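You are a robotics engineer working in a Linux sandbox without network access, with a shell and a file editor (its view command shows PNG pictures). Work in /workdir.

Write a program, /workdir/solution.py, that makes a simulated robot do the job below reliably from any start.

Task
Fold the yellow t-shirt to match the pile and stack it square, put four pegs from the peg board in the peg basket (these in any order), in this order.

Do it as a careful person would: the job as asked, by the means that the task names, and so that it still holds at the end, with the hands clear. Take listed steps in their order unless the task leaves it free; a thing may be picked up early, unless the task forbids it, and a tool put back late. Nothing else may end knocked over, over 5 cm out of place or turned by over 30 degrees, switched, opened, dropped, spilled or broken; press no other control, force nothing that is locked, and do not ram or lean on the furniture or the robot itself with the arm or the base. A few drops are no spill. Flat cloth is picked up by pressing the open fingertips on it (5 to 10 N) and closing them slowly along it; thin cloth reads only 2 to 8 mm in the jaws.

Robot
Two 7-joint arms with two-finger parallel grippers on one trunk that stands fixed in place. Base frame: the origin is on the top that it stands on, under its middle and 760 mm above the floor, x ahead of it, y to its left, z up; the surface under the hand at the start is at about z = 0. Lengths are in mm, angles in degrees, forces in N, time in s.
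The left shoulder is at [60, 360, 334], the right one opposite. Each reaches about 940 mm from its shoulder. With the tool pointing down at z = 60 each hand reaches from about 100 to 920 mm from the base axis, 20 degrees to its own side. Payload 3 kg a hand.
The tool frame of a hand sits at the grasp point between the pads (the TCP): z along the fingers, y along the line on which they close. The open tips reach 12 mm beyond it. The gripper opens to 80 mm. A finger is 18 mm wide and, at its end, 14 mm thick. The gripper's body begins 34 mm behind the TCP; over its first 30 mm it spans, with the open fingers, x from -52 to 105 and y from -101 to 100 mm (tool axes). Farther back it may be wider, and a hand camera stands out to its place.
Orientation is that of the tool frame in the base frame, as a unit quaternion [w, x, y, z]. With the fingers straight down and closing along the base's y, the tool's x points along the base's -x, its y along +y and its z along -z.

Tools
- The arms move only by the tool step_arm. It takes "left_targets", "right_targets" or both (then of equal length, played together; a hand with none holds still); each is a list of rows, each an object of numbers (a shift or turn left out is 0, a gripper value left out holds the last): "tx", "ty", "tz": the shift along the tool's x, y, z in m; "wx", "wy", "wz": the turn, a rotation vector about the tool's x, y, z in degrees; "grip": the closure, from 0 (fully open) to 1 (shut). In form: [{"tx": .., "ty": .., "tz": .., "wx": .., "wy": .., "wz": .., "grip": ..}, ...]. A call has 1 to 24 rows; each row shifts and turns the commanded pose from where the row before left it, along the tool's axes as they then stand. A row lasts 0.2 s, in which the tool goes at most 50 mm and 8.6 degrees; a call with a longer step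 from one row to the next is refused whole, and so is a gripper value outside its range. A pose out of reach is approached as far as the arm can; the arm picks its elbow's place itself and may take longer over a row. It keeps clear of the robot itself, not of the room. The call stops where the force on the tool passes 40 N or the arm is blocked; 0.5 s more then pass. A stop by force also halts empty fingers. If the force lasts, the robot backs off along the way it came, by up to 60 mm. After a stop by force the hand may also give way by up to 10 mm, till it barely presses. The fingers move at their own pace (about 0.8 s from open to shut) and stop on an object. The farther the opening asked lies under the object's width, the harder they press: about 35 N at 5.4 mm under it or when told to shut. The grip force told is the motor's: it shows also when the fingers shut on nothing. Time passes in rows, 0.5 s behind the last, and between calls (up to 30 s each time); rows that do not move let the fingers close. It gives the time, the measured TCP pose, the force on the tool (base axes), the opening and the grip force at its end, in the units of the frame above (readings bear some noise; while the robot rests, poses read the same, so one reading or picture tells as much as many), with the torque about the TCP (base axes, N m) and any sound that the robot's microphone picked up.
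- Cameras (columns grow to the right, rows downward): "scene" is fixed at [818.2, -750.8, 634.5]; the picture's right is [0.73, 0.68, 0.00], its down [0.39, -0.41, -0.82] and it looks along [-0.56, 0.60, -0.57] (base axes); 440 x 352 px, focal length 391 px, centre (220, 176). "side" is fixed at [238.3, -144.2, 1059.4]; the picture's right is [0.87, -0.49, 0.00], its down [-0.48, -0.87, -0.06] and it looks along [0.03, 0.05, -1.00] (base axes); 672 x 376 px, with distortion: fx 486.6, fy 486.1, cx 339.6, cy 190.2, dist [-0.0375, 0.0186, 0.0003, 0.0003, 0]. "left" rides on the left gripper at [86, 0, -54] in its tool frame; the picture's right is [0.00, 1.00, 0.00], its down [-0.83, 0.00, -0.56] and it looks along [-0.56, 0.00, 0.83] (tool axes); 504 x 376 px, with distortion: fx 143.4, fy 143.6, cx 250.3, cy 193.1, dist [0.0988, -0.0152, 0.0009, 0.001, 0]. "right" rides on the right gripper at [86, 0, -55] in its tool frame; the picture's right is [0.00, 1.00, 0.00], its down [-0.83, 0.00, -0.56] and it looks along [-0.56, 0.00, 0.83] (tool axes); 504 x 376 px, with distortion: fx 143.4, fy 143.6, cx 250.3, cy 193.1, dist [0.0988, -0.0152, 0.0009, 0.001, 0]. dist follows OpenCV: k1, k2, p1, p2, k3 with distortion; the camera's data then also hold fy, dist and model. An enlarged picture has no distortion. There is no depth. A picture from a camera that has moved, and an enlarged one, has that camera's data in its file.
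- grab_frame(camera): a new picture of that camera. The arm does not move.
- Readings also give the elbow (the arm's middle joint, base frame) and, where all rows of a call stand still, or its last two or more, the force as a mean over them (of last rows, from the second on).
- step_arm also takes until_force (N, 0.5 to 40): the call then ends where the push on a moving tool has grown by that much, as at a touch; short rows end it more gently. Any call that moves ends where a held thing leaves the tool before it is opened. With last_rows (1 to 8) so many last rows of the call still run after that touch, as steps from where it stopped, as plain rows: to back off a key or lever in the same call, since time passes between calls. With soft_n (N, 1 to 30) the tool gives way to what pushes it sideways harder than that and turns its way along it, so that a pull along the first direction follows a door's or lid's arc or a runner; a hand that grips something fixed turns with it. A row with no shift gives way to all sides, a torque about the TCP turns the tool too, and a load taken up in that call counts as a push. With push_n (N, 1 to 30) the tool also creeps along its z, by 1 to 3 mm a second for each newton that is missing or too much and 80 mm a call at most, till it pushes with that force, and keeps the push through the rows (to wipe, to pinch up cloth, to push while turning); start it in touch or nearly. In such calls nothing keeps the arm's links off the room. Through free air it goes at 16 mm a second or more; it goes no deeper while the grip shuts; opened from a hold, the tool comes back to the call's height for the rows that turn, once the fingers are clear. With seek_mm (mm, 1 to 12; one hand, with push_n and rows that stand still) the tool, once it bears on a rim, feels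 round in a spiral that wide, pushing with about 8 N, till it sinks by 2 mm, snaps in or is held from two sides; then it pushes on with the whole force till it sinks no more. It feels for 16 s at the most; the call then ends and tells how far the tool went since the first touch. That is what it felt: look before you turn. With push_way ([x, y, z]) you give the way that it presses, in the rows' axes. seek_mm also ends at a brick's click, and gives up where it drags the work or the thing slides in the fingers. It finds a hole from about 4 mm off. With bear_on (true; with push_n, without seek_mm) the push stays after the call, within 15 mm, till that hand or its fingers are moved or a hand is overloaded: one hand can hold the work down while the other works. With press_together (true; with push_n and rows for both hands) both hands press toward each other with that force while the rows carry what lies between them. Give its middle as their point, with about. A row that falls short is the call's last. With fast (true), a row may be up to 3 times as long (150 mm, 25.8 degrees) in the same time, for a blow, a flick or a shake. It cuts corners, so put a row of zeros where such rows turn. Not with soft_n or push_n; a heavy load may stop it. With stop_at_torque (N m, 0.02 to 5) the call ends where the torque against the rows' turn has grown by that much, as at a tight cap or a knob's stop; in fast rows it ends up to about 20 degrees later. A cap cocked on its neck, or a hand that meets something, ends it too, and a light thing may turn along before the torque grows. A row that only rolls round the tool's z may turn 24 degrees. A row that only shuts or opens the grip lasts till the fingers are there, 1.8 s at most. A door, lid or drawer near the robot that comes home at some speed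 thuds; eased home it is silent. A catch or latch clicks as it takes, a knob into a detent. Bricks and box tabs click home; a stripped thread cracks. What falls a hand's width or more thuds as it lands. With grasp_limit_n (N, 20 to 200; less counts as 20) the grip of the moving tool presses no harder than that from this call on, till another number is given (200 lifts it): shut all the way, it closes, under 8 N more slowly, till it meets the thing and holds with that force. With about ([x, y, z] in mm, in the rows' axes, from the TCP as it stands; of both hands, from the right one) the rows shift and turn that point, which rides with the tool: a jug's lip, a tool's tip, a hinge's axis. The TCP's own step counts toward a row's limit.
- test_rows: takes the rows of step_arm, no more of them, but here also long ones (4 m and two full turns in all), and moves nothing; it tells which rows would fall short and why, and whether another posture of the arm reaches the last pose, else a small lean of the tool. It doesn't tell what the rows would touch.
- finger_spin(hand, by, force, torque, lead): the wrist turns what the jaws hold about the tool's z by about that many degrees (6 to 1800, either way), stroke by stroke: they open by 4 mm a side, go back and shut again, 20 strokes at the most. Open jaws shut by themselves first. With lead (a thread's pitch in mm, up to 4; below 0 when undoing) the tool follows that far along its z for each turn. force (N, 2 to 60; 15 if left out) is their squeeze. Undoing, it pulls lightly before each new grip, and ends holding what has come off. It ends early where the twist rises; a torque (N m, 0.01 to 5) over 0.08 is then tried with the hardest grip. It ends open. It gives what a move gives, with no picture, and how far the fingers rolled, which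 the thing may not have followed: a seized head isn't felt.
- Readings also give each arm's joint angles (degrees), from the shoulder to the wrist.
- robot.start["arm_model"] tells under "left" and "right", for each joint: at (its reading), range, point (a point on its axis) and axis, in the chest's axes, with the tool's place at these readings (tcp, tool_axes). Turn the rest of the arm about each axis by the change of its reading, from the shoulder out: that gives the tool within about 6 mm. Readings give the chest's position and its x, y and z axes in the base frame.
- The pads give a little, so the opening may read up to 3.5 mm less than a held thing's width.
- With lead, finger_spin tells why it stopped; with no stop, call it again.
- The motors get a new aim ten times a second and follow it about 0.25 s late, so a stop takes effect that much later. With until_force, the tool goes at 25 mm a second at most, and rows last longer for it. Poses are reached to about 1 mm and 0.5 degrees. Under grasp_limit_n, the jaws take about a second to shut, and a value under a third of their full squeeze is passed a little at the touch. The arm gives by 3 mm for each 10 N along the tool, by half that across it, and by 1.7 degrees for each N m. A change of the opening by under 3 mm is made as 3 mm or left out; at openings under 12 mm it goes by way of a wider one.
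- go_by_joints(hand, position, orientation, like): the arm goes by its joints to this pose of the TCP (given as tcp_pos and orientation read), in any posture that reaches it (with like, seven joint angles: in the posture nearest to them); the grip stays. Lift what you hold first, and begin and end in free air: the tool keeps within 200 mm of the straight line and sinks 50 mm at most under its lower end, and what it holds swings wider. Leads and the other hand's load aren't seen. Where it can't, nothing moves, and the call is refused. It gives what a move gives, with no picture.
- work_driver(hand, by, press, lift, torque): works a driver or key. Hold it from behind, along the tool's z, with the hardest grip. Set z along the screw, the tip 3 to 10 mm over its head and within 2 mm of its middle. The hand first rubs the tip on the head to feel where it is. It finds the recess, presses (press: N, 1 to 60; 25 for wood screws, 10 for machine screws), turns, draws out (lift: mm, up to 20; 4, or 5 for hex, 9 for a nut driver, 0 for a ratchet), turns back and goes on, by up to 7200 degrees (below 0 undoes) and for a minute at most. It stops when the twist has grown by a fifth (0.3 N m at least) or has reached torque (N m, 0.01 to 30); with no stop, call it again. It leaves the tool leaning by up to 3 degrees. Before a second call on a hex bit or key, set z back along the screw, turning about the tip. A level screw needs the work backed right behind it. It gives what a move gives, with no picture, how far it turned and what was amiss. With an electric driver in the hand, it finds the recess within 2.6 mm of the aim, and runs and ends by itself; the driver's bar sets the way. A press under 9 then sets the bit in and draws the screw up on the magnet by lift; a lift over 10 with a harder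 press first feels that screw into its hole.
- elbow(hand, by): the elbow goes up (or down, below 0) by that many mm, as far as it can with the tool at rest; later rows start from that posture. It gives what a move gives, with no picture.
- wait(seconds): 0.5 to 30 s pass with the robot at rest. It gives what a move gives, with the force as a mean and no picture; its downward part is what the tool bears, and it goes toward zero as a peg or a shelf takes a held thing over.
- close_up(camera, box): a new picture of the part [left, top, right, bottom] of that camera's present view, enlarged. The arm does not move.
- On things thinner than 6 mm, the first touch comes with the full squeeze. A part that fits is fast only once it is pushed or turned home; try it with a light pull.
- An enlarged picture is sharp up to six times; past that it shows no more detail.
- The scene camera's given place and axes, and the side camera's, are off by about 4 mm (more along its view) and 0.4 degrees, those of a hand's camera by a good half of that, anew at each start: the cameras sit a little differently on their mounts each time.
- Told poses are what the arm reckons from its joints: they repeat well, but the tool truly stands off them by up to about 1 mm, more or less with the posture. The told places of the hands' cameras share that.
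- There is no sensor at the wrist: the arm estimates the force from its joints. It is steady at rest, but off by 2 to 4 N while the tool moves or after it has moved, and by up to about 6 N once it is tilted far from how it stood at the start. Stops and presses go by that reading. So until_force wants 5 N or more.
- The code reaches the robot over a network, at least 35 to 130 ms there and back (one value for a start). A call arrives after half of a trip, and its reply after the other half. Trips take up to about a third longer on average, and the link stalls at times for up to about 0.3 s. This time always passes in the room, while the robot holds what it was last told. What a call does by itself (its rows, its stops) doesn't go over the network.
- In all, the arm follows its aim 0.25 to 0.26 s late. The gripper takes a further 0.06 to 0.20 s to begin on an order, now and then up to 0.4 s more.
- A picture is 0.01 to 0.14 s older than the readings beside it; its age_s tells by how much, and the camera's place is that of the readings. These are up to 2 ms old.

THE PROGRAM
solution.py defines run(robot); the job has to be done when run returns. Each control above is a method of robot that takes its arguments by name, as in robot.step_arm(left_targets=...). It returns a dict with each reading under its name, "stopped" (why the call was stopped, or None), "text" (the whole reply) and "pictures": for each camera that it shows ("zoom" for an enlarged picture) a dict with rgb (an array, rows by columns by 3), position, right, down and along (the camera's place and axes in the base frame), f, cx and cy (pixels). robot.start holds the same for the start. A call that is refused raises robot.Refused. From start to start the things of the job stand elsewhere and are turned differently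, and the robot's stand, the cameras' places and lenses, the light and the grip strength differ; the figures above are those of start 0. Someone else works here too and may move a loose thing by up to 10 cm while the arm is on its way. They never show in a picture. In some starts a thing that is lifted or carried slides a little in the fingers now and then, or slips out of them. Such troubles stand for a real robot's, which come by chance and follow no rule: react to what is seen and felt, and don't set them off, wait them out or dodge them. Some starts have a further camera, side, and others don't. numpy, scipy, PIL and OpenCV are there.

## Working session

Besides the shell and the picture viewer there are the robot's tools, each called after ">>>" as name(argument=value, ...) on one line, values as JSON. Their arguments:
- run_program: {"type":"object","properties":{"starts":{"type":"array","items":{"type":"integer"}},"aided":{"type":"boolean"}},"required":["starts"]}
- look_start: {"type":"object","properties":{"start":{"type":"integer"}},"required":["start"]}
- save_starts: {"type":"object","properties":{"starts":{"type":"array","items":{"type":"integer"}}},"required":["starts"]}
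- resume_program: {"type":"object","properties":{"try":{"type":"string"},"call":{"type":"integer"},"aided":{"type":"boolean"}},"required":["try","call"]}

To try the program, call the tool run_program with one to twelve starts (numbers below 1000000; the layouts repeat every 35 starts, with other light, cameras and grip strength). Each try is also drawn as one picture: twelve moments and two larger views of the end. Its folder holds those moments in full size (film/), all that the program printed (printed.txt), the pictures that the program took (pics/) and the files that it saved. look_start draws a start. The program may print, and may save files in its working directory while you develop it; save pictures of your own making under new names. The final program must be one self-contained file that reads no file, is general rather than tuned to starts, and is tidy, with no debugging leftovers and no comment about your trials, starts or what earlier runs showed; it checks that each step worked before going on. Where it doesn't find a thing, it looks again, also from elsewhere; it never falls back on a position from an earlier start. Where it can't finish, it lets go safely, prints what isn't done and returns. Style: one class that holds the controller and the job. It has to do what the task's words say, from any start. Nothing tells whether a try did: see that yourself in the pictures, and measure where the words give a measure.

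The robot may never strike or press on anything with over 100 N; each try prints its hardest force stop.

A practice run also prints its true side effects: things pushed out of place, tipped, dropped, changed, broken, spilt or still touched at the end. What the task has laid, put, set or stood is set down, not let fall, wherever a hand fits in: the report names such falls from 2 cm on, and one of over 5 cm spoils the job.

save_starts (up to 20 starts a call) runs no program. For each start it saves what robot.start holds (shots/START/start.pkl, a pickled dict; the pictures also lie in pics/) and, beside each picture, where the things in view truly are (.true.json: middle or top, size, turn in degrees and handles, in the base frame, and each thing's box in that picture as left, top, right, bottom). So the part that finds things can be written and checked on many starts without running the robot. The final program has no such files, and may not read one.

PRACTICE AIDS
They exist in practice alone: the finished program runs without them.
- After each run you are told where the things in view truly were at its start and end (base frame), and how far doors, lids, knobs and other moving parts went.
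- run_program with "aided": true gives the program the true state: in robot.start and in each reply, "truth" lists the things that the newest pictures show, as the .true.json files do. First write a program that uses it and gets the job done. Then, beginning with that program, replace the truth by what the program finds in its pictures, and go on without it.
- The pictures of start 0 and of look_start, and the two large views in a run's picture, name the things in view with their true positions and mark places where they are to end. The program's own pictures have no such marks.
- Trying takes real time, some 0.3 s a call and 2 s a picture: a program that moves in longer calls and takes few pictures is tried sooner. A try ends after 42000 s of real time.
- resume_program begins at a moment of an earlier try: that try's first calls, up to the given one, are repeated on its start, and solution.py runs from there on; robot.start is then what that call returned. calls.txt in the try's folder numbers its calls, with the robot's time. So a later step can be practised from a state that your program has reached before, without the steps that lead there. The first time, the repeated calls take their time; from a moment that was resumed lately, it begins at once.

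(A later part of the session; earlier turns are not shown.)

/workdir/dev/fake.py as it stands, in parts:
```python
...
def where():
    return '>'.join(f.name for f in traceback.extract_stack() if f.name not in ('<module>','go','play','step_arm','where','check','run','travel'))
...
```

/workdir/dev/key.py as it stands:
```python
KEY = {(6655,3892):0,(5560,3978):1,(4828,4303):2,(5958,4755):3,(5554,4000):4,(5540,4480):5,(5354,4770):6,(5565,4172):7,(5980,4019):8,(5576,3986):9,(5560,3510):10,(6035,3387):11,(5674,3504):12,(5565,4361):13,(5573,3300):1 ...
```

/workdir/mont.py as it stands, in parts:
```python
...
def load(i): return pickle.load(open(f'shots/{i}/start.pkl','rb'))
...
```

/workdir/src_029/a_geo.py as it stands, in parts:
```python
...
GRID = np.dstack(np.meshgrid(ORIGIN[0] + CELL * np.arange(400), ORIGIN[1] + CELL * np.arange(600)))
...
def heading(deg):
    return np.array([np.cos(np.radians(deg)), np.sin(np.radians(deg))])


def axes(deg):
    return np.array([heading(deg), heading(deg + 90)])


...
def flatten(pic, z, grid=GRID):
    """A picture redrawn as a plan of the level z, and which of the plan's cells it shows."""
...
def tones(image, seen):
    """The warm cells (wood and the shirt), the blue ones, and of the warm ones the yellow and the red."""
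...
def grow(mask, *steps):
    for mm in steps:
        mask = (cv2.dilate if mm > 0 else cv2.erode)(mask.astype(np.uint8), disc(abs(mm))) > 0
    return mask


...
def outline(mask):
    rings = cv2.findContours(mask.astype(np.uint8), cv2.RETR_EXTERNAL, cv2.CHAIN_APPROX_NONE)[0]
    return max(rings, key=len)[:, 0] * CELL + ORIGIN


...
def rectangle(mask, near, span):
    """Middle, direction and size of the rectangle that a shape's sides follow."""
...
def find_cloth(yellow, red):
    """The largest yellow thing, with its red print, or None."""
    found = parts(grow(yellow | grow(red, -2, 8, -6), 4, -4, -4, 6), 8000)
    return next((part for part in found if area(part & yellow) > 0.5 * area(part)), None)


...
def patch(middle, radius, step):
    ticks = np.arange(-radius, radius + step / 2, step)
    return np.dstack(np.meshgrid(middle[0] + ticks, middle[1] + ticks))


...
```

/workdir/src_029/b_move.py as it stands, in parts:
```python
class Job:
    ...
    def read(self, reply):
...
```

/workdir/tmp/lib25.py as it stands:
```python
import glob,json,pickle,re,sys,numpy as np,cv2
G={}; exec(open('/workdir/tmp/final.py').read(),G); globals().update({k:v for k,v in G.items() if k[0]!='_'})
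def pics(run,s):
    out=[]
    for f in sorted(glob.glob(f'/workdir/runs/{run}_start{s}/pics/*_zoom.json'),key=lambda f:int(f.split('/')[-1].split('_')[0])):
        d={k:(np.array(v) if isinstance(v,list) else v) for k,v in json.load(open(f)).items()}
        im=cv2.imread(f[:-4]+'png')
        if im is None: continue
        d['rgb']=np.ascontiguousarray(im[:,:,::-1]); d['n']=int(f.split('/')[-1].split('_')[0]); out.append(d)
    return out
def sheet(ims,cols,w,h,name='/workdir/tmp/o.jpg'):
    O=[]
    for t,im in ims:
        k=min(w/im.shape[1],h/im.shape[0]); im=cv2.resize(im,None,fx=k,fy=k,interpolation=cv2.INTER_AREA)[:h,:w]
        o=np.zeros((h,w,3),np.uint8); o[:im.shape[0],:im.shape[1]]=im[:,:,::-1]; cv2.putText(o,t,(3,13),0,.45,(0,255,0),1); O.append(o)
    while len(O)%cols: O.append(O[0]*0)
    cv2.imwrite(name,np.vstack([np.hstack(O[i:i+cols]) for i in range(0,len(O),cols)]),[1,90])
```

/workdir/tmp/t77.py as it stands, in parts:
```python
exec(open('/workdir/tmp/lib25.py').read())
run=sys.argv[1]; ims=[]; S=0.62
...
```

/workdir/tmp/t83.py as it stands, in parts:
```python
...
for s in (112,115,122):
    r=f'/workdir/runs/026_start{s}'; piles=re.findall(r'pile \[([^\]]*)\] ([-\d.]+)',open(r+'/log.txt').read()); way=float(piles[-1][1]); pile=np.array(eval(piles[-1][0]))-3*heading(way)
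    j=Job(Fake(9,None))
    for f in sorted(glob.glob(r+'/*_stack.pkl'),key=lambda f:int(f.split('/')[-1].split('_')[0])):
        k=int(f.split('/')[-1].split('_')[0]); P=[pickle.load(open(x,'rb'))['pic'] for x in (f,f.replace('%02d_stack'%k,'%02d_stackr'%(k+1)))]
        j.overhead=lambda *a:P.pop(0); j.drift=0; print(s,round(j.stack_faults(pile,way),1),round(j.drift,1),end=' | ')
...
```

```bash
cd /workdir; grep -h -B5 -A5 "cannot get to its place" runs/029_start12[89]/log.txt | grep -v "keep\|basket \[" | cut -c1-190 | head -44; cat > tmp/t84.py <<'E'
exec(open('/workdir/tmp/lib25.py').read())
ims=[]; S=1.0
for s,i in (125,0),(125,1),(134,1),(134,2),(132,0),(132,1),(123,0),(131,2):
    r=f'runs/029_start{s}'; log=open(r+'/log.txt').read(); piles=re.findall(r'pile \[([^\]]*)\] ([-\d.]+)',log)
    way=float(piles[-1][1]); pile=np.array(eval(piles[-1][0]))-3*heading(way)
    f=sorted(glob.glob(r+'/*_stack.pkl'),key=lambda f:int(f.split('/')[-1].split('_')[0]))[i]
    k=int(f.split('/')[-1].split('_')[0]); P=[pickle.load(open(x,'rb'))['pic'] for x in (f,f.replace('%02d_stack'%k,'%02d_stackr'%(k+1)))]
    V=[tones(*flatten(p,68))[1:] for p in P]; blue,yellow,red=np.where((GRID-pile)@heading(way+90)>0,*V); cloth=grow(find_cloth(yellow,red),-2); m,d,size=rectangle(cloth,way,15)
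    g=pile+patch((0,0),155,1/S)@axes(way); A,B=(flatten(p,68,g)[0].astype(np.uint8) for p in P); n=len(A)//2; im=np.ascontiguousarray(np.vstack([B[:n],A[n:]]))
    px=lambda p:np.round(((np.array(p)-pile)@axes(way).T+155)*S).astype(np.int32)
    cv2.polylines(im,[px(outline(cloth))],True,(255,0,255),1); cv2.polylines(im,[px(m+np.array([(1,1),(1,-1),(-1,-1),(-1,1)])*size/2@axes(d))],True,(255,255,255),1); ims.append(('%d/%d'%(s,i),im[::-1][20:-20]))
sheet(ims,4,310,270)
E
python3 tmp/t84.py
```

```text
[2114|346.3] take_peg 8 L 419 -61 281 (1 1 -1) F -1 -1 2 w34.3 g0 j4/25
    refused left [199.1, -395.1, 135.0]
[2118|351.2] clear 5 L 237 -338 161 (-38 -57 -26) F -2 -2 1 w34.3 g0 j72/75 R 560 -471 480 (0 1 -0) F -1 -1 1 w33.5 g0 j-8/-6
    refused left [199.1, -395.1, 135.0]
    refused left [199.1, -395.1, 135.0]
    TROUBLE a hand cannot get to its place basket_pegs>take_peg>clear>travel
[2121|355.0] clear 14 L 399 400 340 (1 -0 -0) F -2 -2 3 w40.2 g0 j75/126 R 502 -343 329 (1 0 1) F -1 1 1 w33.5 g0 j-16/10
[2125|359.9] clear joints left L 400 400 340 (0 -0 0) F 0 -0 1 w40.2 g0 j-37/0
    pegs [[0.9900000095367432, [197.1, -395.1], 160]]
--
[2141|372.4] take_peg 8 L 418 -60 281 (2 0 -1) F -1 -1 2 w34.3 g0 j3/18
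    refused left [210.3, -399.9, 135.0]
[2145|376.9] clear 5 L 252 -333 166 (-42 -67 -31) F 0 -3 -0 w34.3 g0 j59/61 R 560 -471 479 (-0 1 1) F -1 -1 1 w33.5 g0 j-9/-7
    refused left [210.3, -399.9, 135.0]
    refused left [210.3, -399.9, 135.0]
    TROUBLE a hand cannot get to its place basket_pegs>take_peg>clear>travel
[2149|381.5] clear 14 L 402 398 342 (-2 2 -2) F -1 -3 1 w40.2 g0 j65/128 R 503 -345 331 (0 -0 -1) F -0 0 3 w33.5 g0 j-16/10
[2155|388.2] clear joints left L 400 400 340 (0 -0 0) F -1 -0 1 w40.2 g0 j-37/0
    pegs [[1.0, [199.1, -395.1], 160], [0.20000000298023224, [573.1, -655.1], 5]]
--
[4105|522.6] take_peg 6 L 422 -60 280 (-2 -0 0) F 1 0 -1 w33.7 g0 j4/25
    refused left [274.3, -343.7, 135.0]
[4108|526.8] clear 4 L 282 -326 144 (-8 -18 -9) F -1 -1 -1 w33.7 g0 j64/63 R 560 -471 480 (-0 1 -0) F 0 -0 -0 w33.7 g0 j-12/40
    refused left [274.3, -343.7, 135.0]
    refused left [274.3, -343.7, 135.0]
    TROUBLE a hand cannot get to its place basket_pegs>take_peg>clear>travel
[4111|530.2] clear 9 L 398 400 340 (2 -0 -0) F -0 -2 -0 w39.4 g0 j82/125 R 440 -283 329 (0 1 1) F 0 -3 2 w33.7 g0 j-42/53
[4116|536.4] clear joints left L 400 400 340 (0 0 0) F -1 0 -0 w39.4 g0 j-37/0
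    pegs [[0.8999999761581421, [214.3, -323.7], 110], [0.8100000023841858, [276.3, -347.7], 95]]
--
[4130|547.6] take_peg 8 L 422 -58 281 (-2 -2 -1) F 0 -0 -0 w60.5 g0 j4/15
    refused left [222.7, -349.1, 135.0]
[4134|552.5] clear 5 L 250 -309 155 (-28 -40 -20) F -0 -0 -1 w60.5 g0 j62/66 R 560 -470 480 (-0 -0 -0) F 1 -2 0 w33.7 g0 j-11/39
    refused left [222.7, -349.1, 135.0]
    refused left [222.7, -349.1, 135.0]
    TROUBLE a hand cannot get to its place basket_pegs>take_peg>clear>travel
[4137|555.9] clear 9 L 402 400 339 (-2 0 1) F 0 -1 -0 w39.4 g0 j72/126 R 441 -283 328 (-1 1 2) F -0 -2 1 w33.7 g0 j-41/53
[4142|562.1] clear joints left L 400 400 340 (-0 -0 0) F 0 0 0 w39.4 g0 j-37/0
    pegs [[0.9300000071525574, [214.3, -323.7], 110], [0.7699999809265137, [276.3, -347.7], 95]]
```

View /workdir/tmp/o.jpg

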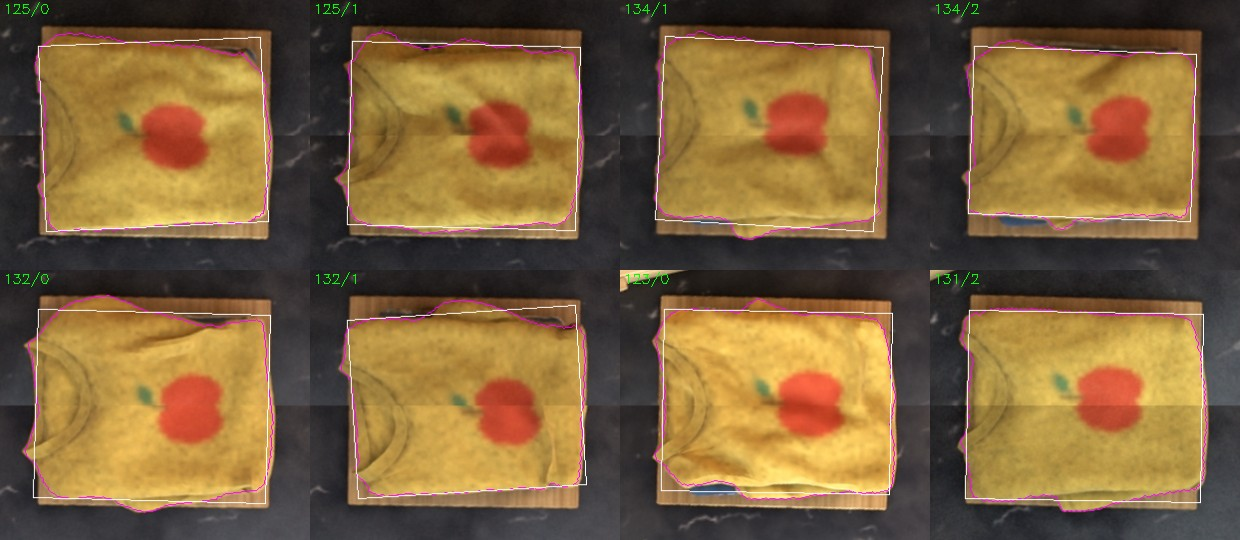

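```bash
cd /workdir; python3 build.py final; cp solution.py keep/final_030.py; awk 'length>120' solution.py; grep -n -E "VARY|note\(|keep\(|truth|pickle|open\(|blame|#" solution.py; grep -c "^class " solution.py; python3 -m pyflakes solution.py 2>&1 | head; python3 - <<'E'
import ast,re
src=open('/workdir/solution.py').read(); t=ast.parse(src)
names=[n.name for n in ast.walk(t) if isinstance(n,ast.FunctionDef)]
print('unused:',[n for n in names if len(re.findall(r'\b'+n+r'\b',src))<2])
for f in ast.walk(t):
    if isinstance(f,ast.FunctionDef):
        st={n.id for n in ast.walk(f) if isinstance(n,ast.Name) and isinstance(n.ctx,ast.Store)}; ld={n.id for n in ast.walk(f) if isinstance(n,ast.Name) and isinstance(n.ctx,ast.Load)}
        if st-ld-{'_'}: print(f.name,st-ld-{'_'})
E
sed -n '/def fold_shirt/,/return faults/p' solution.py; python3 tmp/t83.py | tail -2
```

```text
1372 lines
385:    # Moving the arms
527:    # Looking
597:    # Handling cloth
735:    # Opening the shirt out
920:    # Folding and stacking
1163:    # The pegs
1
python3.13: No module named pyflakes
unused: ['__init__']
    def fold_shirt(self):
        """Folds and stacks the shirt, and begins anew unless it is neat with some margin. Tells whether it is neat."""
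        self.survey()
        pile, margins = None, iter(MARGINS)
        for _ in range(10):
            faults = np.inf
            with contextlib.suppress(RuntimeError):
                if pile:
                    self.take_back(*pile)
                cloth, shape = self.open_out()
                for hand in 'left', 'right', 'left':
                    cloth = self.fold_side(hand, cloth, shape['hem'], shape['way'])
                self.insist(self.fold_hem_up, 12, shape['way'])
                pile = self.find_pile()
                self.lay_on_pile(*pile, self.insist(self.lift_packet, 22, shape['way']))
                self.smooth_down(*pile)
                faults = self.stack_faults(*pile)
                if faults <= -next(margins, -np.inf):
                    break
            self.recover()
        return faults <= 0
(array([449.99996652, 299.9999984 ]), 80.00007558870345, np.float64(140.00002909370195))
True [] 5
```

>>> run_program(starts=[135,136,137,138,139,140,141,142,143,144,145,146], aided=false)

```text
start 135: the program ran to its end; ended at 398 s after 219 calls; force stops 0; side effects: none; picture: runs/030_start135/film.png
truly, at the start (base frame, mm): yellow t-shirt middle [368.0, -72.0, 30.0], its own corners (two of the hem, then the upper outer ends) [[439.0, -65.0, 2.0], [384.0, -71.0, 1.0], [332.0, 29.0, 1.0], [428.0, -148.0, 1.0]], the middle of its top edge [281.0, -46.0, 4.0], 20% lying open; peg middle [316.0, -354.0, 18.0], turned 106.0 degrees; peg basket top [537.0, -424.0, 5.0], turned 93.0 degrees; peg middle [361.0, -342.0, 18.0], turned 101.0 degrees; peg middle [406.0, -331.0, 18.0], turned 108.0 degrees; peg middle [272.0, -365.0, 18.0], turned 99.0 degrees; peg basket middle [537.0, -424.0, 25.0], turned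 93.0 degrees; peg board middle [339.0, -348.0, 5.0], turned 104.0 degrees; folded blue t-shirt middle [428.0, 273.0, 41.0], turned 120.0 degrees
truly, at the end (base frame, mm): yellow t-shirt middle [447.0, 285.0, 67.0], its own corners (two of the hem, then the upper outer ends) [[428.0, 206.0, 60.0], [387.0, 314.0, 54.0], [353.0, 299.0, 62.0], [435.0, 226.0, 69.0]], the middle of its top edge [318.0, 235.0, 49.0], 31% lying open; peg middle [573.0, -405.0, 13.0], turned 90.0 degrees; peg basket top [537.0, -425.0, 5.0], turned 92.0 degrees; peg middle [513.0, -427.0, 13.0], turned 92.0 degrees; peg middle [535.0, -403.0, 29.0], turned 2.0 degrees; peg middle [535.0, -443.0, 29.0], turned 2.0 degrees; folded blue t-shirt middle [428.0, 273.0, 41.0], turned 120.0 degrees; peg board middle [339.0, -348.0, 5.0], turned 104.0 degrees; folded white t-shirt middle [425.0, 280.0, 20.0], turned 119.0 degrees; peg basket middle [537.0, -425.0, 25.0], turned 92.0 degrees; linen board middle [427.0, 275.0, 5.0], turned 119.0 degrees; wooden tea box lid middle [250.0, 614.0, 71.0], turned to -0.0 degrees (shut 0.0, open 105.0); wooden tea box middle [250.0, 615.0, 34.0], turned 0.0 degrees
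truly, parts that move: wooden tea box lid turns from 0 (shut) to 105 (open) degrees: -0 at the start, -0 to -0 on the way, -0 at the end

start 136: the program ran to its end; ended at 453 s after 260 calls; force stops 0; side effects: none; picture: runs/030_start136/film.png
truly, at the start (base frame, mm): yellow t-shirt middle [328.0, -26.0, 30.0], its own corners (two of the hem, then the upper outer ends) [[312.0, -63.0, 1.0], [309.0, -11.0, 1.0], [308.0, 87.0, 1.0], [387.0, -66.0, 1.0]], the middle of its top edge [314.0, -7.0, 46.0], 20% lying open; peg middle [367.0, -361.0, 18.0], turned 81.0 degrees; peg basket top [496.0, -344.0, 5.0], turned 95.0 degrees; peg middle [323.0, -296.0, 18.0], turned 81.0 degrees; peg middle [277.0, -292.0, 18.0], turned 86.0 degrees; peg middle [231.0, -287.0, 18.0], turned 79.0 degrees; peg basket middle [496.0, -344.0, 25.0], turned 95.0 degrees; peg board middle [300.0, -294.0, 5.0], turned 84.0 degrees
truly, at the end (base frame, mm): yellow t-shirt middle [372.0, 365.0, 66.0], its own corners (two of the hem, then the upper outer ends) [[322.0, 353.0, 58.0], [317.0, 432.0, 56.0], [321.0, 415.0, 55.0], [318.0, 288.0, 65.0]], the middle of its top edge [242.0, 370.0, 45.0], 29% lying open; peg middle [515.0, -346.0, 13.0], turned 96.0 degrees; peg basket top [498.0, -343.0, 5.0], turned 95.0 degrees; peg middle [475.0, -340.0, 13.0], turned 97.0 degrees; peg middle [491.0, -323.0, 29.0], turned 6.0 degrees; peg middle [496.0, -363.0, 29.0], turned 6.0 degrees; folded blue t-shirt middle [363.0, 368.0, 41.0], turned 84.0 degrees; folded white t-shirt middle [362.0, 378.0, 20.0], turned 83.0 degrees; linen board middle [363.0, 370.0, 5.0], turned 83.0 degrees; peg basket middle [498.0, -343.0, 25.0], turned 95.0 degrees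; peg board middle [300.0, -294.0, 5.0], turned 84.0 degrees; wooden tea box lid middle [200.0, 664.0, 71.0], turned to -0.0 degrees (shut 0.0, open 105.0)
truly, parts that move: wooden tea box lid turns from 0 (shut) to 105 (open) degrees: -0 at the start, -0 to -0 on the way, -0 at the end

start 137: the program ran to its end; ended at 849 s after 435 calls; force stops 0; side effects: none; picture: runs/030_start137/film.png
truly, at the start (base frame, mm): yellow t-shirt middle [368.0, 27.0, 30.0], its own corners (two of the hem, then the upper outer ends) [[439.0, 35.0, 2.0], [384.0, 29.0, 1.0], [332.0, 129.0, 1.0], [428.0, -48.0, 1.0]], the middle of its top edge [281.0, 54.0, 4.0], 20% lying open; peg middle [365.0, -242.0, 18.0], turned 89.0 degrees; peg basket top [542.0, -270.0, 5.0], turned 100.0 degrees; peg middle [273.0, -245.0, 18.0], turned 87.0 degrees; peg middle [424.0, -209.0, 18.0], turned 113.0 degrees; peg middle [319.0, -244.0, 18.0], turned 94.0 degrees; peg board middle [342.0, -243.0, 5.0], turned 92.0 degrees; peg basket middle [542.0, -270.0, 25.0], turned 100.0 degrees
truly, at the end (base frame, mm): yellow t-shirt middle [388.0, 383.0, 66.0], its own corners (two of the hem, then the upper outer ends) [[319.0, 328.0, 55.0], [356.0, 443.0, 59.0], [326.0, 406.0, 53.0], [339.0, 337.0, 67.0]], the middle of its top edge [266.0, 417.0, 39.0], 31% lying open; peg middle [565.0, -270.0, 13.0], turned 100.0 degrees; peg basket top [544.0, -270.0, 5.0], turned 100.0 degrees; peg middle [527.0, -277.0, 13.0], turned 99.0 degrees; peg middle [535.0, -252.0, 29.0], turned 10.0 degrees; peg middle [548.0, -290.0, 29.0], turned 10.0 degrees; folded blue t-shirt middle [383.0, 386.0, 41.0], turned 79.0 degrees; folded white t-shirt middle [383.0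, 396.0, 20.0], turned 77.0 degrees; linen board middle [383.0, 389.0, 5.0], turned 78.0 degrees; peg board middle [342.0, -243.0, 5.0], turned 92.0 degrees; peg basket middle [544.0, -270.0, 25.0], turned 100.0 degrees; wooden tea box lid middle [250.0, 714.0, 71.0], turned to -0.0 degrees (shut 0.0, open 105.0)
truly, parts that move: wooden tea box lid turns from 0 (shut) to 105 (open) degrees: -0 at the start, -0 to -0 on the way, -0 at the end

start 138: the program ran to its end; ended at 1627 s after 779 calls; force stops 1, the hardest at 40 N; side effects: none; picture: runs/030_start138/film.png
truly, at the start (base frame, mm): yellow t-shirt middle [376.0, -44.0, 30.0], its own corners (two of the hem, then the upper outer ends) [[392.0, -7.0, 1.0], [395.0, -59.0, 1.0], [396.0, -157.0, 1.0], [317.0, -4.0, 1.0]], the middle of its top edge [390.0, -63.0, 46.0], 20% lying open; peg middle [308.0, -391.0, 18.0], turned 101.0 degrees; peg basket top [530.0, -421.0, 5.0], turned 84.0 degrees; peg middle [254.0, -437.0, 18.0], turned 79.0 degrees; peg middle [399.0, -377.0, 18.0], turned 103.0 degrees; peg middle [353.0, -384.0, 18.0], turned 96.0 degrees; peg board middle [331.0, -388.0, 5.0], turned 99.0 degrees; peg basket middle [530.0, -421.0, 25.0], turned 84.0 degrees
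truly, at the end (base frame, mm): yellow t-shirt middle [439.0, 305.0, 66.0], its own corners (two of the hem, then the upper outer ends) [[367.0, 282.0, 55.0], [387.0, 358.0, 56.0], [406.0, 354.0, 64.0], [372.0, 271.0, 59.0]], the middle of its top edge [318.0, 342.0, 42.0], 28% lying open; peg middle [553.0, -425.0, 13.0], turned 83.0 degrees; peg basket top [532.0, -422.0, 5.0], turned 84.0 degrees; peg middle [512.0, -420.0, 13.0], turned 83.0 degrees; peg middle [535.0, -400.0, 29.0], turned -6.0 degrees; peg middle [531.0, -439.0, 29.0], turned -6.0 degrees; folded blue t-shirt middle [431.0, 307.0, 41.0], turned 78.0 degrees; folded white t-shirt middle [431.0, 316.0, 20.0], turned 77.0 degrees; peg board middle [331.0, -388.0, 5.0], turned 99.0 degrees; linen board middle [431.0, 309.0, 5.0], turned 77.0 degrees; peg basket middle [532.0, -422.0, 25.0], turned 84.0 degrees; wooden tea box lid middle [250.0, 614.0, 71.0], turned to -0.0 degrees (shut 0.0, open 105.0); wooden tea box middle [250.0, 615.0, 34.0], turned 0.0 degrees
truly, parts that move: wooden tea box lid turns from 0 (shut) to 105 (open) degrees: -0 at the start, -0 to -0 on the way, -0 at the end

start 139: the program ran to its end; ended at 424 s after 228 calls; force stops 0; side effects: none; picture: runs/030_start139/film.png
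truly, at the start (base frame, mm): yellow t-shirt middle [368.0, -22.0, 30.0], its own corners (two of the hem, then the upper outer ends) [[439.0, -15.0, 2.0], [384.0, -21.0, 1.0], [332.0, 79.0, 1.0], [428.0, -98.0, 1.0]], the middle of its top edge [281.0, 4.0, 4.0], 20% lying open; peg middle [315.0, -349.0, 18.0], turned 78.0 degrees; peg basket top [535.0, -333.0, 5.0], turned 84.0 degrees; peg middle [359.0, -360.0, 18.0], turned 73.0 degrees; peg middle [404.0, -371.0, 18.0], turned 80.0 degrees; peg middle [287.0, -425.0, 8.0], turned 163.0 degrees; peg board middle [337.0, -354.0, 5.0], turned 76.0 degrees; peg basket middle [535.0, -333.0, 25.0], turned 84.0 degrees
truly, at the end (base frame, mm): yellow t-shirt middle [369.0, 387.0, 67.0], its own corners (two of the hem, then the upper outer ends) [[325.0, 334.0, 62.0], [320.0, 427.0, 59.0], [286.0, 451.0, 53.0], [313.0, 332.0, 71.0]], the middle of its top edge [244.0, 388.0, 35.0], 28% lying open; peg middle [547.0, -336.0, 13.0], turned 86.0 degrees; peg basket top [532.0, -331.0, 5.0], turned 85.0 degrees; peg middle [505.0, -336.0, 13.0], turned 85.0 degrees; peg middle [533.0, -310.0, 29.0], turned -6.0 degrees; peg middle [526.0, -349.0, 29.0], turned -6.0 degrees; folded blue t-shirt middle [367.0, 389.0, 41.0], turned 91.0 degrees; folded white t-shirt middle [364.0, 394.0, 20.0], turned 90.0 degrees; linen board middle [366.0, 392.0, 5.0], turned 91.0 degrees; peg board middle [338.0, -352.0, 5.0], turned 75.0 degrees; peg basket middle [532.0, -331.0, 25.0], turned 85.0 degrees; wooden tea box lid middle [250.0, 664.0, 71.0], turned to -0.0 degrees (shut 0.0, open 105.0); wooden tea box middle [250.0, 665.0, 34.0], turned 0.0 degrees
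truly, parts that move: wooden tea box lid turns from 0 (shut) to 105 (open) degrees: -0 at the start, -0 to -0 on the way, -0 at the end

start 140: the program ran to its end; ended at 801 s after 391 calls; force stops 0; side effects: none; picture: runs/030_start140/film.png
truly, at the start (base frame, mm): yellow t-shirt middle [336.0, 53.0, 30.0], its own corners (two of the hem, then the upper outer ends) [[265.0, 45.0, 2.0], [320.0, 51.0, 1.0], [372.0, -49.0, 1.0], [276.0, 128.0, 1.0]], the middle of its top edge [423.0, 26.0, 4.0], 20% lying open; peg middle [274.0, -243.0, 18.0], turned 88.0 degrees; peg basket top [488.0, -311.0, 5.0], turned 89.0 degrees; peg middle [320.0, -246.0, 18.0], turned 83.0 degrees; peg middle [366.0, -249.0, 18.0], turned 90.0 degrees; peg middle [228.0, -240.0, 18.0], turned 81.0 degrees; peg basket middle [488.0, -311.0, 25.0], turned 89.0 degrees; peg board middle [297.0, -245.0, 5.0], turned 86.0 degrees
truly, at the end (base frame, mm): yellow t-shirt middle [369.0, 375.0, 66.0], its own corners (two of the hem, then the upper outer ends) [[305.0, 340.0, 57.0], [333.0, 427.0, 55.0], [301.0, 393.0, 54.0], [291.0, 346.0, 52.0]], the middle of its top edge [236.0, 400.0, 53.0], 30% lying open; peg middle [508.0, -314.0, 13.0], turned 90.0 degrees; peg basket top [489.0, -310.0, 5.0], turned 89.0 degrees; peg middle [467.0, -309.0, 13.0], turned 90.0 degrees; peg middle [490.0, -291.0, 29.0], turned 0.0 degrees; peg middle [489.0, -328.0, 29.0], turned 0.0 degrees; folded blue t-shirt middle [347.0, 385.0, 41.0], turned 81.0 degrees; folded white t-shirt middle [347.0, 396.0, 20.0], turned 80.0 degrees; linen board middle [347.0, 387.0, 5.0], turned 81.0 degrees; peg basket middle [489.0, -310.0, 25.0], turned 89.0 degrees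; peg board middle [297.0, -245.0, 5.0], turned 86.0 degrees
truly, parts that move: wooden tea box lid turns from 0 (shut) to 105 (open) degrees: -0 at the start, -0 to -0 on the way, -0 at the end

start 141: the program ran to its end; ended at 365 s after 200 calls; force stops 0; side effects: none; picture: runs/030_start141/film.png
truly, at the start (base frame, mm): yellow t-shirt middle [368.0, -72.0, 30.0], its own corners (two of the hem, then the upper outer ends) [[439.0, -65.0, 2.0], [384.0, -71.0, 1.0], [332.0, 29.0, 1.0], [428.0, -148.0, 1.0]], the middle of its top edge [281.0, -46.0, 4.0], 20% lying open; peg middle [328.0, -394.0, 18.0], turned 97.0 degrees; peg basket top [540.0, -424.0, 5.0], turned 80.0 degrees; peg middle [374.0, -390.0, 18.0], turned 92.0 degrees; peg middle [419.0, -386.0, 18.0], turned 99.0 degrees; peg middle [282.0, -398.0, 18.0], turned 90.0 degrees; peg board middle [351.0, -392.0, 5.0], turned 95.0 degrees; peg basket middle [540.0, -424.0, 25.0], turned 80.0 degrees; folded blue t-shirt middle [394.0, 300.0, 41.0], turned 105.0 degrees
truly, at the end (base frame, mm): yellow t-shirt middle [403.0, 303.0, 67.0], its own corners (two of the hem, then the upper outer ends) [[353.0, 224.0, 59.0], [327.0, 332.0, 59.0], [332.0, 349.0, 64.0], [354.0, 263.0, 55.0]], the middle of its top edge [280.0, 275.0, 45.0], 29% lying open; peg middle [559.0, -433.0, 13.0], turned 80.0 degrees; peg basket top [543.0, -424.0, 5.0], turned 80.0 degrees; peg middle [521.0, -422.0, 13.0], turned 80.0 degrees; peg middle [540.0, -405.0, 29.0], turned -12.0 degrees; peg middle [535.0, -445.0, 29.0], turned -10.0 degrees; folded blue t-shirt middle [394.0, 300.0, 41.0], turned 105.0 degrees; folded white t-shirt middle [390.0, 300.0, 20.0], turned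 104.0 degrees; peg board middle [351.0, -392.0, 5.0], turned 95.0 degrees; linen board middle [393.0, 303.0, 5.0], turned 104.0 degrees; peg basket middle [543.0, -424.0, 25.0], turned 80.0 degrees; wooden tea box lid middle [250.0, 614.0, 71.0], turned to -0.0 degrees (shut 0.0, open 105.0); wooden tea box middle [250.0, 615.0, 34.0], turned 0.0 degrees
truly, parts that move: wooden tea box lid turns from 0 (shut) to 105 (open) degrees: -0 at the start, -0 to -0 on the way, -0 at the end

start 142: the program ran to its end; ended at 442 s after 240 calls; force stops 1, the hardest at 40 N; side effects: none; picture: runs/030_start142/film.png
truly, at the start (base frame, mm): yellow t-shirt middle [386.0, -47.0, 30.0], its own corners (two of the hem, then the upper outer ends) [[315.0, -55.0, 2.0], [370.0, -49.0, 1.0], [422.0, -149.0, 1.0], [326.0, 28.0, 1.0]], the middle of its top edge [473.0, -74.0, 4.0], 20% lying open; peg middle [248.0, -344.0, 16.0], turned -82.0 degrees; peg basket top [553.0, -372.0, 5.0], turned 89.0 degrees; peg middle [314.0, -383.0, 18.0], turned 56.0 degrees; peg middle [322.0, -506.0, 8.0], turned 147.0 degrees; peg middle [351.0, -410.0, 18.0], turned 51.0 degrees; peg board middle [332.0, -396.0, 5.0], turned 54.0 degrees; peg basket middle [553.0, -372.0, 25.0], turned 89.0 degrees
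truly, at the end (base frame, mm): yellow t-shirt middle [408.0, 307.0, 67.0], its own corners (two of the hem, then the upper outer ends) [[331.0, 281.0, 61.0], [353.0, 345.0, 58.0], [357.0, 331.0, 59.0], [362.0, 264.0, 64.0]], the middle of its top edge [273.0, 311.0, 50.0], 30% lying open; peg middle [570.0, -376.0, 13.0], turned -90.0 degrees; peg basket top [553.0, -372.0, 5.0], turned 89.0 degrees; peg middle [531.0, -377.0, 13.0], turned 91.0 degrees; peg middle [550.0, -353.0, 29.0], turned 0.0 degrees; peg middle [553.0, -394.0, 29.0], turned 178.0 degrees; folded blue t-shirt middle [391.0, 307.0, 41.0], turned 89.0 degrees; folded white t-shirt middle [389.0, 314.0, 20.0], turned 87.0 degrees; peg board middle [332.0, -396.0, 5.0], turned 54.0 degrees; linen board middle [391.0, 310.0, 5.0], turned 88.0 degrees; peg basket middle [553.0, -372.0, 25.0], turned 89.0 degrees; wooden tea box lid middle [250.0, 614.0, 71.0], turned to -0.0 degrees (shut 0.0, open 105.0); wooden tea box middle [250.0, 615.0, 34.0], turned 0.0 degrees
truly, parts that move: wooden tea box lid turns from 0 (shut) to 105 (open) degrees: -0 at the start, -0 to -0 on the way, -0 at the end

start 143: the program ran to its end; ended at 407 s after 224 calls; force stops 0; side effects: none; picture: runs/030_start143/film.png
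truly, at the start (base frame, mm): yellow t-shirt middle [368.0, -72.0, 30.0], its own corners (two of the hem, then the upper outer ends) [[439.0, -65.0, 2.0], [384.0, -71.0, 1.0], [332.0, 29.0, 1.0], [428.0, -148.0, 1.0]], the middle of its top edge [281.0, -46.0, 4.0], 20% lying open; peg middle [359.0, -342.0, 18.0], turned 99.0 degrees; peg basket top [537.0, -384.0, 5.0], turned 81.0 degrees; peg middle [314.0, -352.0, 18.0], turned 104.0 degrees; peg middle [404.0, -333.0, 18.0], turned 106.0 degrees; peg middle [272.0, -408.0, 18.0], turned -99.0 degrees; peg basket middle [537.0, -384.0, 25.0], turned 81.0 degrees; peg board middle [337.0, -347.0, 5.0], turned 102.0 degrees
truly, at the end (base frame, mm): yellow t-shirt middle [425.0, 326.0, 68.0], its own corners (two of the hem, then the upper outer ends) [[349.0, 297.0, 54.0], [379.0, 377.0, 60.0], [358.0, 365.0, 55.0], [413.0, 298.0, 65.0]], the middle of its top edge [298.0, 354.0, 46.0], 29% lying open; peg middle [558.0, -391.0, 13.0], turned 80.0 degrees; peg basket top [540.0, -385.0, 5.0], turned 81.0 degrees; peg middle [518.0, -383.0, 13.0], turned 81.0 degrees; peg middle [547.0, -367.0, 29.0], turned 170.0 degrees; peg middle [537.0, -406.0, 29.0], turned -10.0 degrees; folded blue t-shirt middle [413.0, 332.0, 41.0], turned 79.0 degrees; folded white t-shirt middle [413.0, 343.0, 20.0], turned 78.0 degrees; linen board middle [413.0, 335.0, 5.0], turned 78.0 degrees; peg board middle [337.0, -347.0, 5.0], turned 102.0 degrees; peg basket middle [540.0, -385.0, 25.0], turned 81.0 degrees; wooden tea box lid middle [250.0, 614.0, 71.0], turned to -0.0 degrees (shut 0.0, open 105.0); wooden tea box middle [250.0, 615.0, 34.0], turned 0.0 degrees
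truly, parts that move: wooden tea box lid turns from 0 (shut) to 105 (open) degrees: -0 at the start, -0 to -0 on the way, -0 at the end

start 144: the program ran to its end; ended at 516 s after 268 calls; force stops 1, the hardest at 40 N; side effects: none; picture: runs/030_start144/film.png
truly, at the start (base frame, mm): yellow t-shirt middle [326.0, 6.0, 30.0], its own corners (two of the hem, then the upper outer ends) [[342.0, 43.0, 1.0], [345.0, -9.0, 1.0], [346.0, -107.0, 1.0], [267.0, 46.0, 1.0]], the middle of its top edge [340.0, -13.0, 46.0], 20% lying open; peg middle [271.0, -302.0, 18.0], turned 84.0 degrees; peg basket top [490.0, -370.0, 5.0], turned 84.0 degrees; peg middle [317.0, -309.0, 18.0], turned 79.0 degrees; peg middle [204.0, -263.0, 17.0], turned 175.0 degrees; peg middle [362.0, -316.0, 18.0], turned 86.0 degrees; peg basket middle [490.0, -370.0, 25.0], turned 84.0 degrees; peg board middle [294.0, -306.0, 5.0], turned 82.0 degrees
truly, at the end (base frame, mm): yellow t-shirt middle [379.0, 365.0, 68.0], its own corners (two of the hem, then the upper outer ends) [[308.0, 324.0, 59.0], [317.0, 395.0, 56.0], [327.0, 395.0, 72.0], [343.0, 319.0, 61.0]], the middle of its top edge [256.0, 330.0, 51.0], 29% lying open; peg middle [507.0, -377.0, 13.0], turned 84.0 degrees; peg basket top [491.0, -371.0, 5.0], turned 84.0 degrees; peg middle [470.0, -365.0, 13.0], turned 84.0 degrees; peg middle [490.0, -349.0, 29.0], turned -5.0 degrees; peg middle [486.0, -388.0, 29.0], turned -6.0 degrees; folded blue t-shirt middle [370.0, 366.0, 41.0], turned 104.0 degrees; folded white t-shirt middle [366.0, 364.0, 20.0], turned 103.0 degrees; linen board middle [369.0, 368.0, 5.0], turned 103.0 degrees; peg basket middle [491.0, -371.0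, 25.0], turned 84.0 degrees; peg board middle [294.0, -306.0, 5.0], turned 82.0 degrees; wooden tea box lid middle [200.0, 664.0, 71.0], turned to -0.0 degrees (shut 0.0, open 105.0)
truly, parts that move: wooden tea box lid turns from 0 (shut) to 105 (open) degrees: -0 at the start, -0 to -0 on the way, -0 at the end

start 145: the program ran to its end; ended at 541 s after 289 calls; force stops 1, the hardest at 40 N; side effects: none; picture: runs/030_start145/film.png
truly, at the start (base frame, mm): yellow t-shirt middle [376.0, -44.0, 30.0], its own corners (two of the hem, then the upper outer ends) [[392.0, -7.0, 1.0], [395.0, -59.0, 1.0], [396.0, -157.0, 1.0], [317.0, -4.0, 1.0]], the middle of its top edge [390.0, -63.0, 46.0], 20% lying open; peg middle [355.0, -380.0, 18.0], turned 90.0 degrees; peg basket top [534.0, -352.0, 5.0], turned 89.0 degrees; peg middle [242.0, -381.0, 18.0], turned -171.0 degrees; peg middle [403.0, -332.0, 18.0], turned -107.0 degrees; peg middle [309.0, -382.0, 18.0], turned 95.0 degrees; peg basket middle [534.0, -352.0, 25.0], turned 89.0 degrees; peg board middle [332.0, -381.0, 5.0], turned 93.0 degrees
truly, at the end (base frame, mm): yellow t-shirt middle [449.0, 287.0, 67.0], its own corners (two of the hem, then the upper outer ends) [[445.0, 217.0, 60.0], [387.0, 318.0, 61.0], [377.0, 272.0, 52.0], [457.0, 219.0, 63.0]], the middle of its top edge [323.0, 223.0, 49.0], 32% lying open; peg middle [557.0, -353.0, 13.0], turned -90.0 degrees; peg basket top [536.0, -352.0, 5.0], turned 89.0 degrees; peg middle [517.0, -354.0, 13.0], turned 89.0 degrees; peg middle [538.0, -334.0, 29.0], turned -1.0 degrees; peg middle [537.0, -374.0, 29.0], turned 180.0 degrees; folded blue t-shirt middle [431.0, 279.0, 41.0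], turned 117.0 degrees; peg board middle [332.0, -381.0, 5.0], turned 93.0 degrees; folded white t-shirt middle [427.0, 286.0, 20.0], turned 115.0 degrees; peg basket middle [536.0, -352.0, 25.0], turned 89.0 degrees; linen board middle [429.0, 281.0, 5.0], turned 116.0 degrees; wooden tea box lid middle [250.0, 614.0, 71.0], turned to -0.0 degrees (shut 0.0, open 105.0); wooden tea box middle [250.0, 615.0, 34.0], turned 0.0 degrees
truly, parts that move: wooden tea box lid turns from 0 (shut) to 105 (open) degrees: -0 at the start, -0 to -0 on the way, -0 at the end

start 146: the program ran to its end; ended at 402 s after 217 calls; force stops 1, the hardest at 40 N; side effects: none; picture: runs/030_start146/film.png
truly, at the start (base frame, mm): yellow t-shirt middle [378.0, -75.0, 30.0], its own corners (two of the hem, then the upper outer ends) [[362.0, -113.0, 1.0], [359.0, -61.0, 1.0], [358.0, 37.0, 1.0], [437.0, -116.0, 1.0]], the middle of its top edge [364.0, -57.0, 46.0], 20% lying open; peg middle [380.0, -388.0, 18.0], turned 88.0 degrees; peg basket top [535.0, -385.0, 5.0], turned 92.0 degrees; peg middle [335.0, -389.0, 18.0], turned 93.0 degrees; peg middle [426.0, -387.0, 18.0], turned 95.0 degrees; peg middle [264.0, -371.0, 18.0], turned -44.0 degrees; peg basket middle [535.0, -385.0, 25.0], turned 92.0 degrees; peg board middle [357.0, -389.0, 5.0], turned 91.0 degrees; folded blue t-shirt middle [432.0, 319.0, 41.0], turned 108.0 degrees; folded white t-shirt middle [428.0, 321.0, 20.0], turned 107.0 degrees; linen board middle [431.0, 322.0, 5.0], turned 108.0 degrees
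truly, at the end (base frame, mm): yellow t-shirt middle [432.0, 323.0, 67.0], its own corners (two of the hem, then the upper outer ends) [[389.0, 251.0, 56.0], [364.0, 341.0, 56.0], [373.0, 362.0, 76.0], [400.0, 252.0, 69.0]], the middle of its top edge [308.0, 306.0, 40.0], 29% lying open; peg middle [553.0, -389.0, 13.0], turned 88.0 degrees; peg basket top [535.0, -386.0, 5.0], turned 92.0 degrees; peg middle [510.0, -385.0, 13.0], turned 90.0 degrees; peg middle [530.0, -367.0, 29.0], turned 2.0 degrees; peg middle [535.0, -405.0, 29.0], turned -178.0 degrees; folded blue t-shirt middle [432.0, 319.0, 41.0], turned 108.0 degrees; folded white t-shirt middle [428.0, 321.0, 20.0], turned 107.0 degrees; peg board middle [357.0, -389.0, 5.0], turned 91.0 degrees; linen board middle [431.0, 322.0, 5.0], turned 108.0 degrees; peg basket middle [535.0, -386.0, 25.0], turned 92.0 degrees; wooden tea box lid middle [250.0, 614.0, 71.0], turned to -0.0 degrees (shut 0.0, open 105.0); wooden tea box middle [250.0, 615.0, 34.0], turned 0.0 degrees
truly, parts that move: wooden tea box lid turns from 0 (shut) to 105 (open) degrees: -0 at the start, -0 to -0 on the way, -0 at the end
```

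```bash
cd /workdir; cmp solution.py keep/final_030.py && echo same; cat tmp/t70.py; echo ---; cat tmp/t73.py; echo ---; cat tmp/lib25.py; for s in $(seq 135 146); do echo "$s: $(cat runs/030_start$s/printed.txt)"; done
```

```text
same
exec(open('/workdir/tmp/lib25.py').read())
import os
for s in range(100,112):
    P=pics('025',s); os.makedirs(f'/workdir/keep',exist_ok=True); pickle.dump(P,open(f'/workdir/keep/025_{s}.pkl','wb')); print(s,len(P),' '.join('%d:%d,%d,%d'%(p['n'],*p['position']) for p in P if p['position'][1]>200 and 480<p['position'][2]<600))
P=pics('025',107); Q=[p for p in P if p['position'][1]<60 and p['n']>120]
sheet([('%d %d,%d,%d'%(p['n'],*p['position']),p['rgb']) for p in Q],7,225,170)
---
exec(open('/workdir/tmp/lib25.py').read())
run=sys.argv[1]; TR=eval(open(f'/workdir/keep/{run}_piles.txt').read()); ims=[]; S=1.2
for s,(x,y,t) in TR.items():
    P=pickle.load(open(f'/workdir/keep/{run}_{s}.pkl','rb')); pile=np.array([x,y],float); way=t-90
    def near(p,side): return p['position'][2]>500 and norm(p['position'][:2]-(pile+side*100*heading(way+90)))<25
    pairs=[(a,b) for a,b in zip(P,P[1:]) if near(a,1) and near(b,-1)]; res=[]
    for a,b in pairs:
        j=Job.__new__(Job); it=iter((a,b)); j.overhead=lambda *a: next(it); res.append(round(float(j.stack_faults(pile-0*heading(way),way)),1))
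    a,b=pairs[-1]; V=[tones(*flatten(p,68))[1:] for p in (a,b)]
    blue,yellow,red=np.where((GRID-pile)@heading(way+90)>0,*V); cloth=grow(find_cloth(yellow,red),-2)
    m,d,size=rectangle(cloth,way,15); shape=m+np.array(box((0,0),*size/2))[:,:2]@axes(d)
    out=(abs((outline(cloth)-m)@axes(d).T)-size/2).max(0); L=(outline(cloth)-pile)@axes(way).T
    print(s,res,'size',size.round(),'off',((m-pile)@axes(way).T).round(),'turn',d-way,'edges',abs(abs((shape-pile)@axes(way).T)-(114.5,94.5)).max().round(),'out',out.round(),'hull',L.min(0).round(),L.max(0).round(),'crease %.2f'%np.mean([creasing(flatten(p,68)[0],*v[1:],(GRID-pile)@heading(way)>10) for p,v in zip((a,b),V)]))
    g=pile+patch((0,0),160,1/S)@axes(way); A,B=(flatten(p,68,g)[0].astype(np.uint8) for p in (a,b)); n=len(A)//2; im=np.ascontiguousarray(np.vstack([B[:n],A[n:]]))
    px=lambda p:tuple(int(x) for x in (np.array(p)+160)*S)
    cv2.rectangle(im,px((-114.5,-94.5)),px((114.5,94.5)),(255,255,255),1); ims.append((str(s),im[::-1]))
sheet(ims,4,385,385)
---
import glob,json,pickle,re,sys,numpy as np,cv2
G={}; exec(open('/workdir/tmp/final.py').read(),G); globals().update({k:v for k,v in G.items() if k[0]!='_'})
def pics(run,s):
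    out=[]
    for f in sorted(glob.glob(f'/workdir/runs/{run}_start{s}/pics/*_zoom.json'),key=lambda f:int(f.split('/')[-1].split('_')[0])):
        d={k:(np.array(v) if isinstance(v,list) else v) for k,v in json.load(open(f)).items()}
        im=cv2.imread(f[:-4]+'png')
        if im is None: continue
        d['rgb']=np.ascontiguousarray(im[:,:,::-1]); d['n']=int(f.split('/')[-1].split('_')[0]); out.append(d)
    return out
def sheet(ims,cols,w,h,name='/workdir/tmp/o.jpg'):
    O=[]
    for t,im in ims:
        k=min(w/im.shape[1],h/im.shape[0]); im=cv2.resize(im,None,fx=k,fy=k,interpolation=cv2.INTER_AREA)[:h,:w]
        o=np.zeros((h,w,3),np.uint8); o[:im.shape[0],:im.shape[1]]=im[:,:,::-1]; cv2.putText(o,t,(3,13),0,.45,(0,255,0),1); O.append(o)
    while len(O)%cols: O.append(O[0]*0)
    cv2.imwrite(name,np.vstack([np.hstack(O[i:i+cols]) for i in range(0,len(O),cols)]),[1,90])
135: 
136: 
137: 
138: 
139: 
140: 
141: 
142: 
143: 
144: 
145: 
146: 
```

```bash
cd /workdir; echo "{135:(428,273,120),136:(363,368,84),137:(383,386,79),138:(431,307,78),139:(367,389,91),140:(347,385,81),141:(394,300,105),142:(391,307,89),143:(413,332,79),144:(370,366,104),145:(431,279,117),146:(432,319,108)}" > keep/030_piles.txt; python3 - <<'E'
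exec(open('/workdir/tmp/lib25.py').read())
for s in range(135,147):
    P=pics('030',s); pickle.dump(P,open(f'/workdir/keep/030_{s}.pkl','wb')); print(s,len(P),end='; ')
E
echo; sed -i 's/j=Job.__new__(Job); it/j=Job.__new__(Job); j.drift=0; it/' tmp/t73.py; python3 tmp/t73.py 030
```

```text
135 41; 136 47; 137 67; 138 120; 139 44; 140 67; 141 37; 142 45; 143 41; 144 48; 145 51; 146 42; 
135 [-0.6] size [245. 176.] off [7. 1.] turn -4.5 edges 22.0 out [8. 6.] hull [-126.  -93.] [135.  96.] crease 0.35
136 [-4.0] size [229. 182.] off [-0.  4.] turn 5.5 edges 19.0 out [ 3. 11.] hull [-125.  -95.] [122. 103.] crease 0.53
137 [-0.7, -3.5] size [229. 196.] off [-1. -1.] turn -4.0 edges 12.0 out [14. 10.] hull [-125. -108.] [122. 105.] crease 0.40
138 [-2.8, -2.4, -4.7] size [228. 175.] off [-0. -3.] turn -3.0 edges 16.0 out [ 9. 10.] hull [-123.  -96.] [117.  94.] crease 0.45
139 [-4.4] size [231. 167.] off [-2. -5.] turn 3.5 edges 23.0 out [9. 7.] hull [-130.  -95.] [118.  83.] crease 0.34
140 [5.1, -4.2] size [237. 180.] off [ 13. -11.] turn -1.0 edges 18.0 out [9. 9.] hull [-114. -108.] [136.  85.] crease 0.31
141 [-9.0] size [231. 181.] off [-3. -2.] turn -1.0 edges 8.0 out [7. 6.] hull [-127.  -99.] [117.  94.] crease 0.62
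142 [-8.1] size [236. 180.] off [5. 4.] turn -2.5 edges 14.0 out [10.  6.] hull [-122.  -90.] [129.  99.] crease 0.45
143 [-8.8] size [231. 176.] off [ 4. -2.] turn 0.0 edges 8.0 out [9. 6.] hull [-121.  -96.] [124.  92.] crease 0.33
144 [-6.1] size [224. 181.] off [-5. -0.] turn 1.0 edges 9.0 out [9. 9.] hull [-127.  -99.] [112.  98.] crease 0.45
145 [-5.4] size [239. 190.] off [ 3. -3.] turn -1.0 edges 10.0 out [10. 10.] hull [-126. -108.] [126.  95.] crease 0.41
146 [-4.8] size [224. 181.] off [-7.  6.] turn -6.0 edges 22.0 out [ 8. 10.] hull [-128.  -94.] [110. 106.] crease 0.51
```

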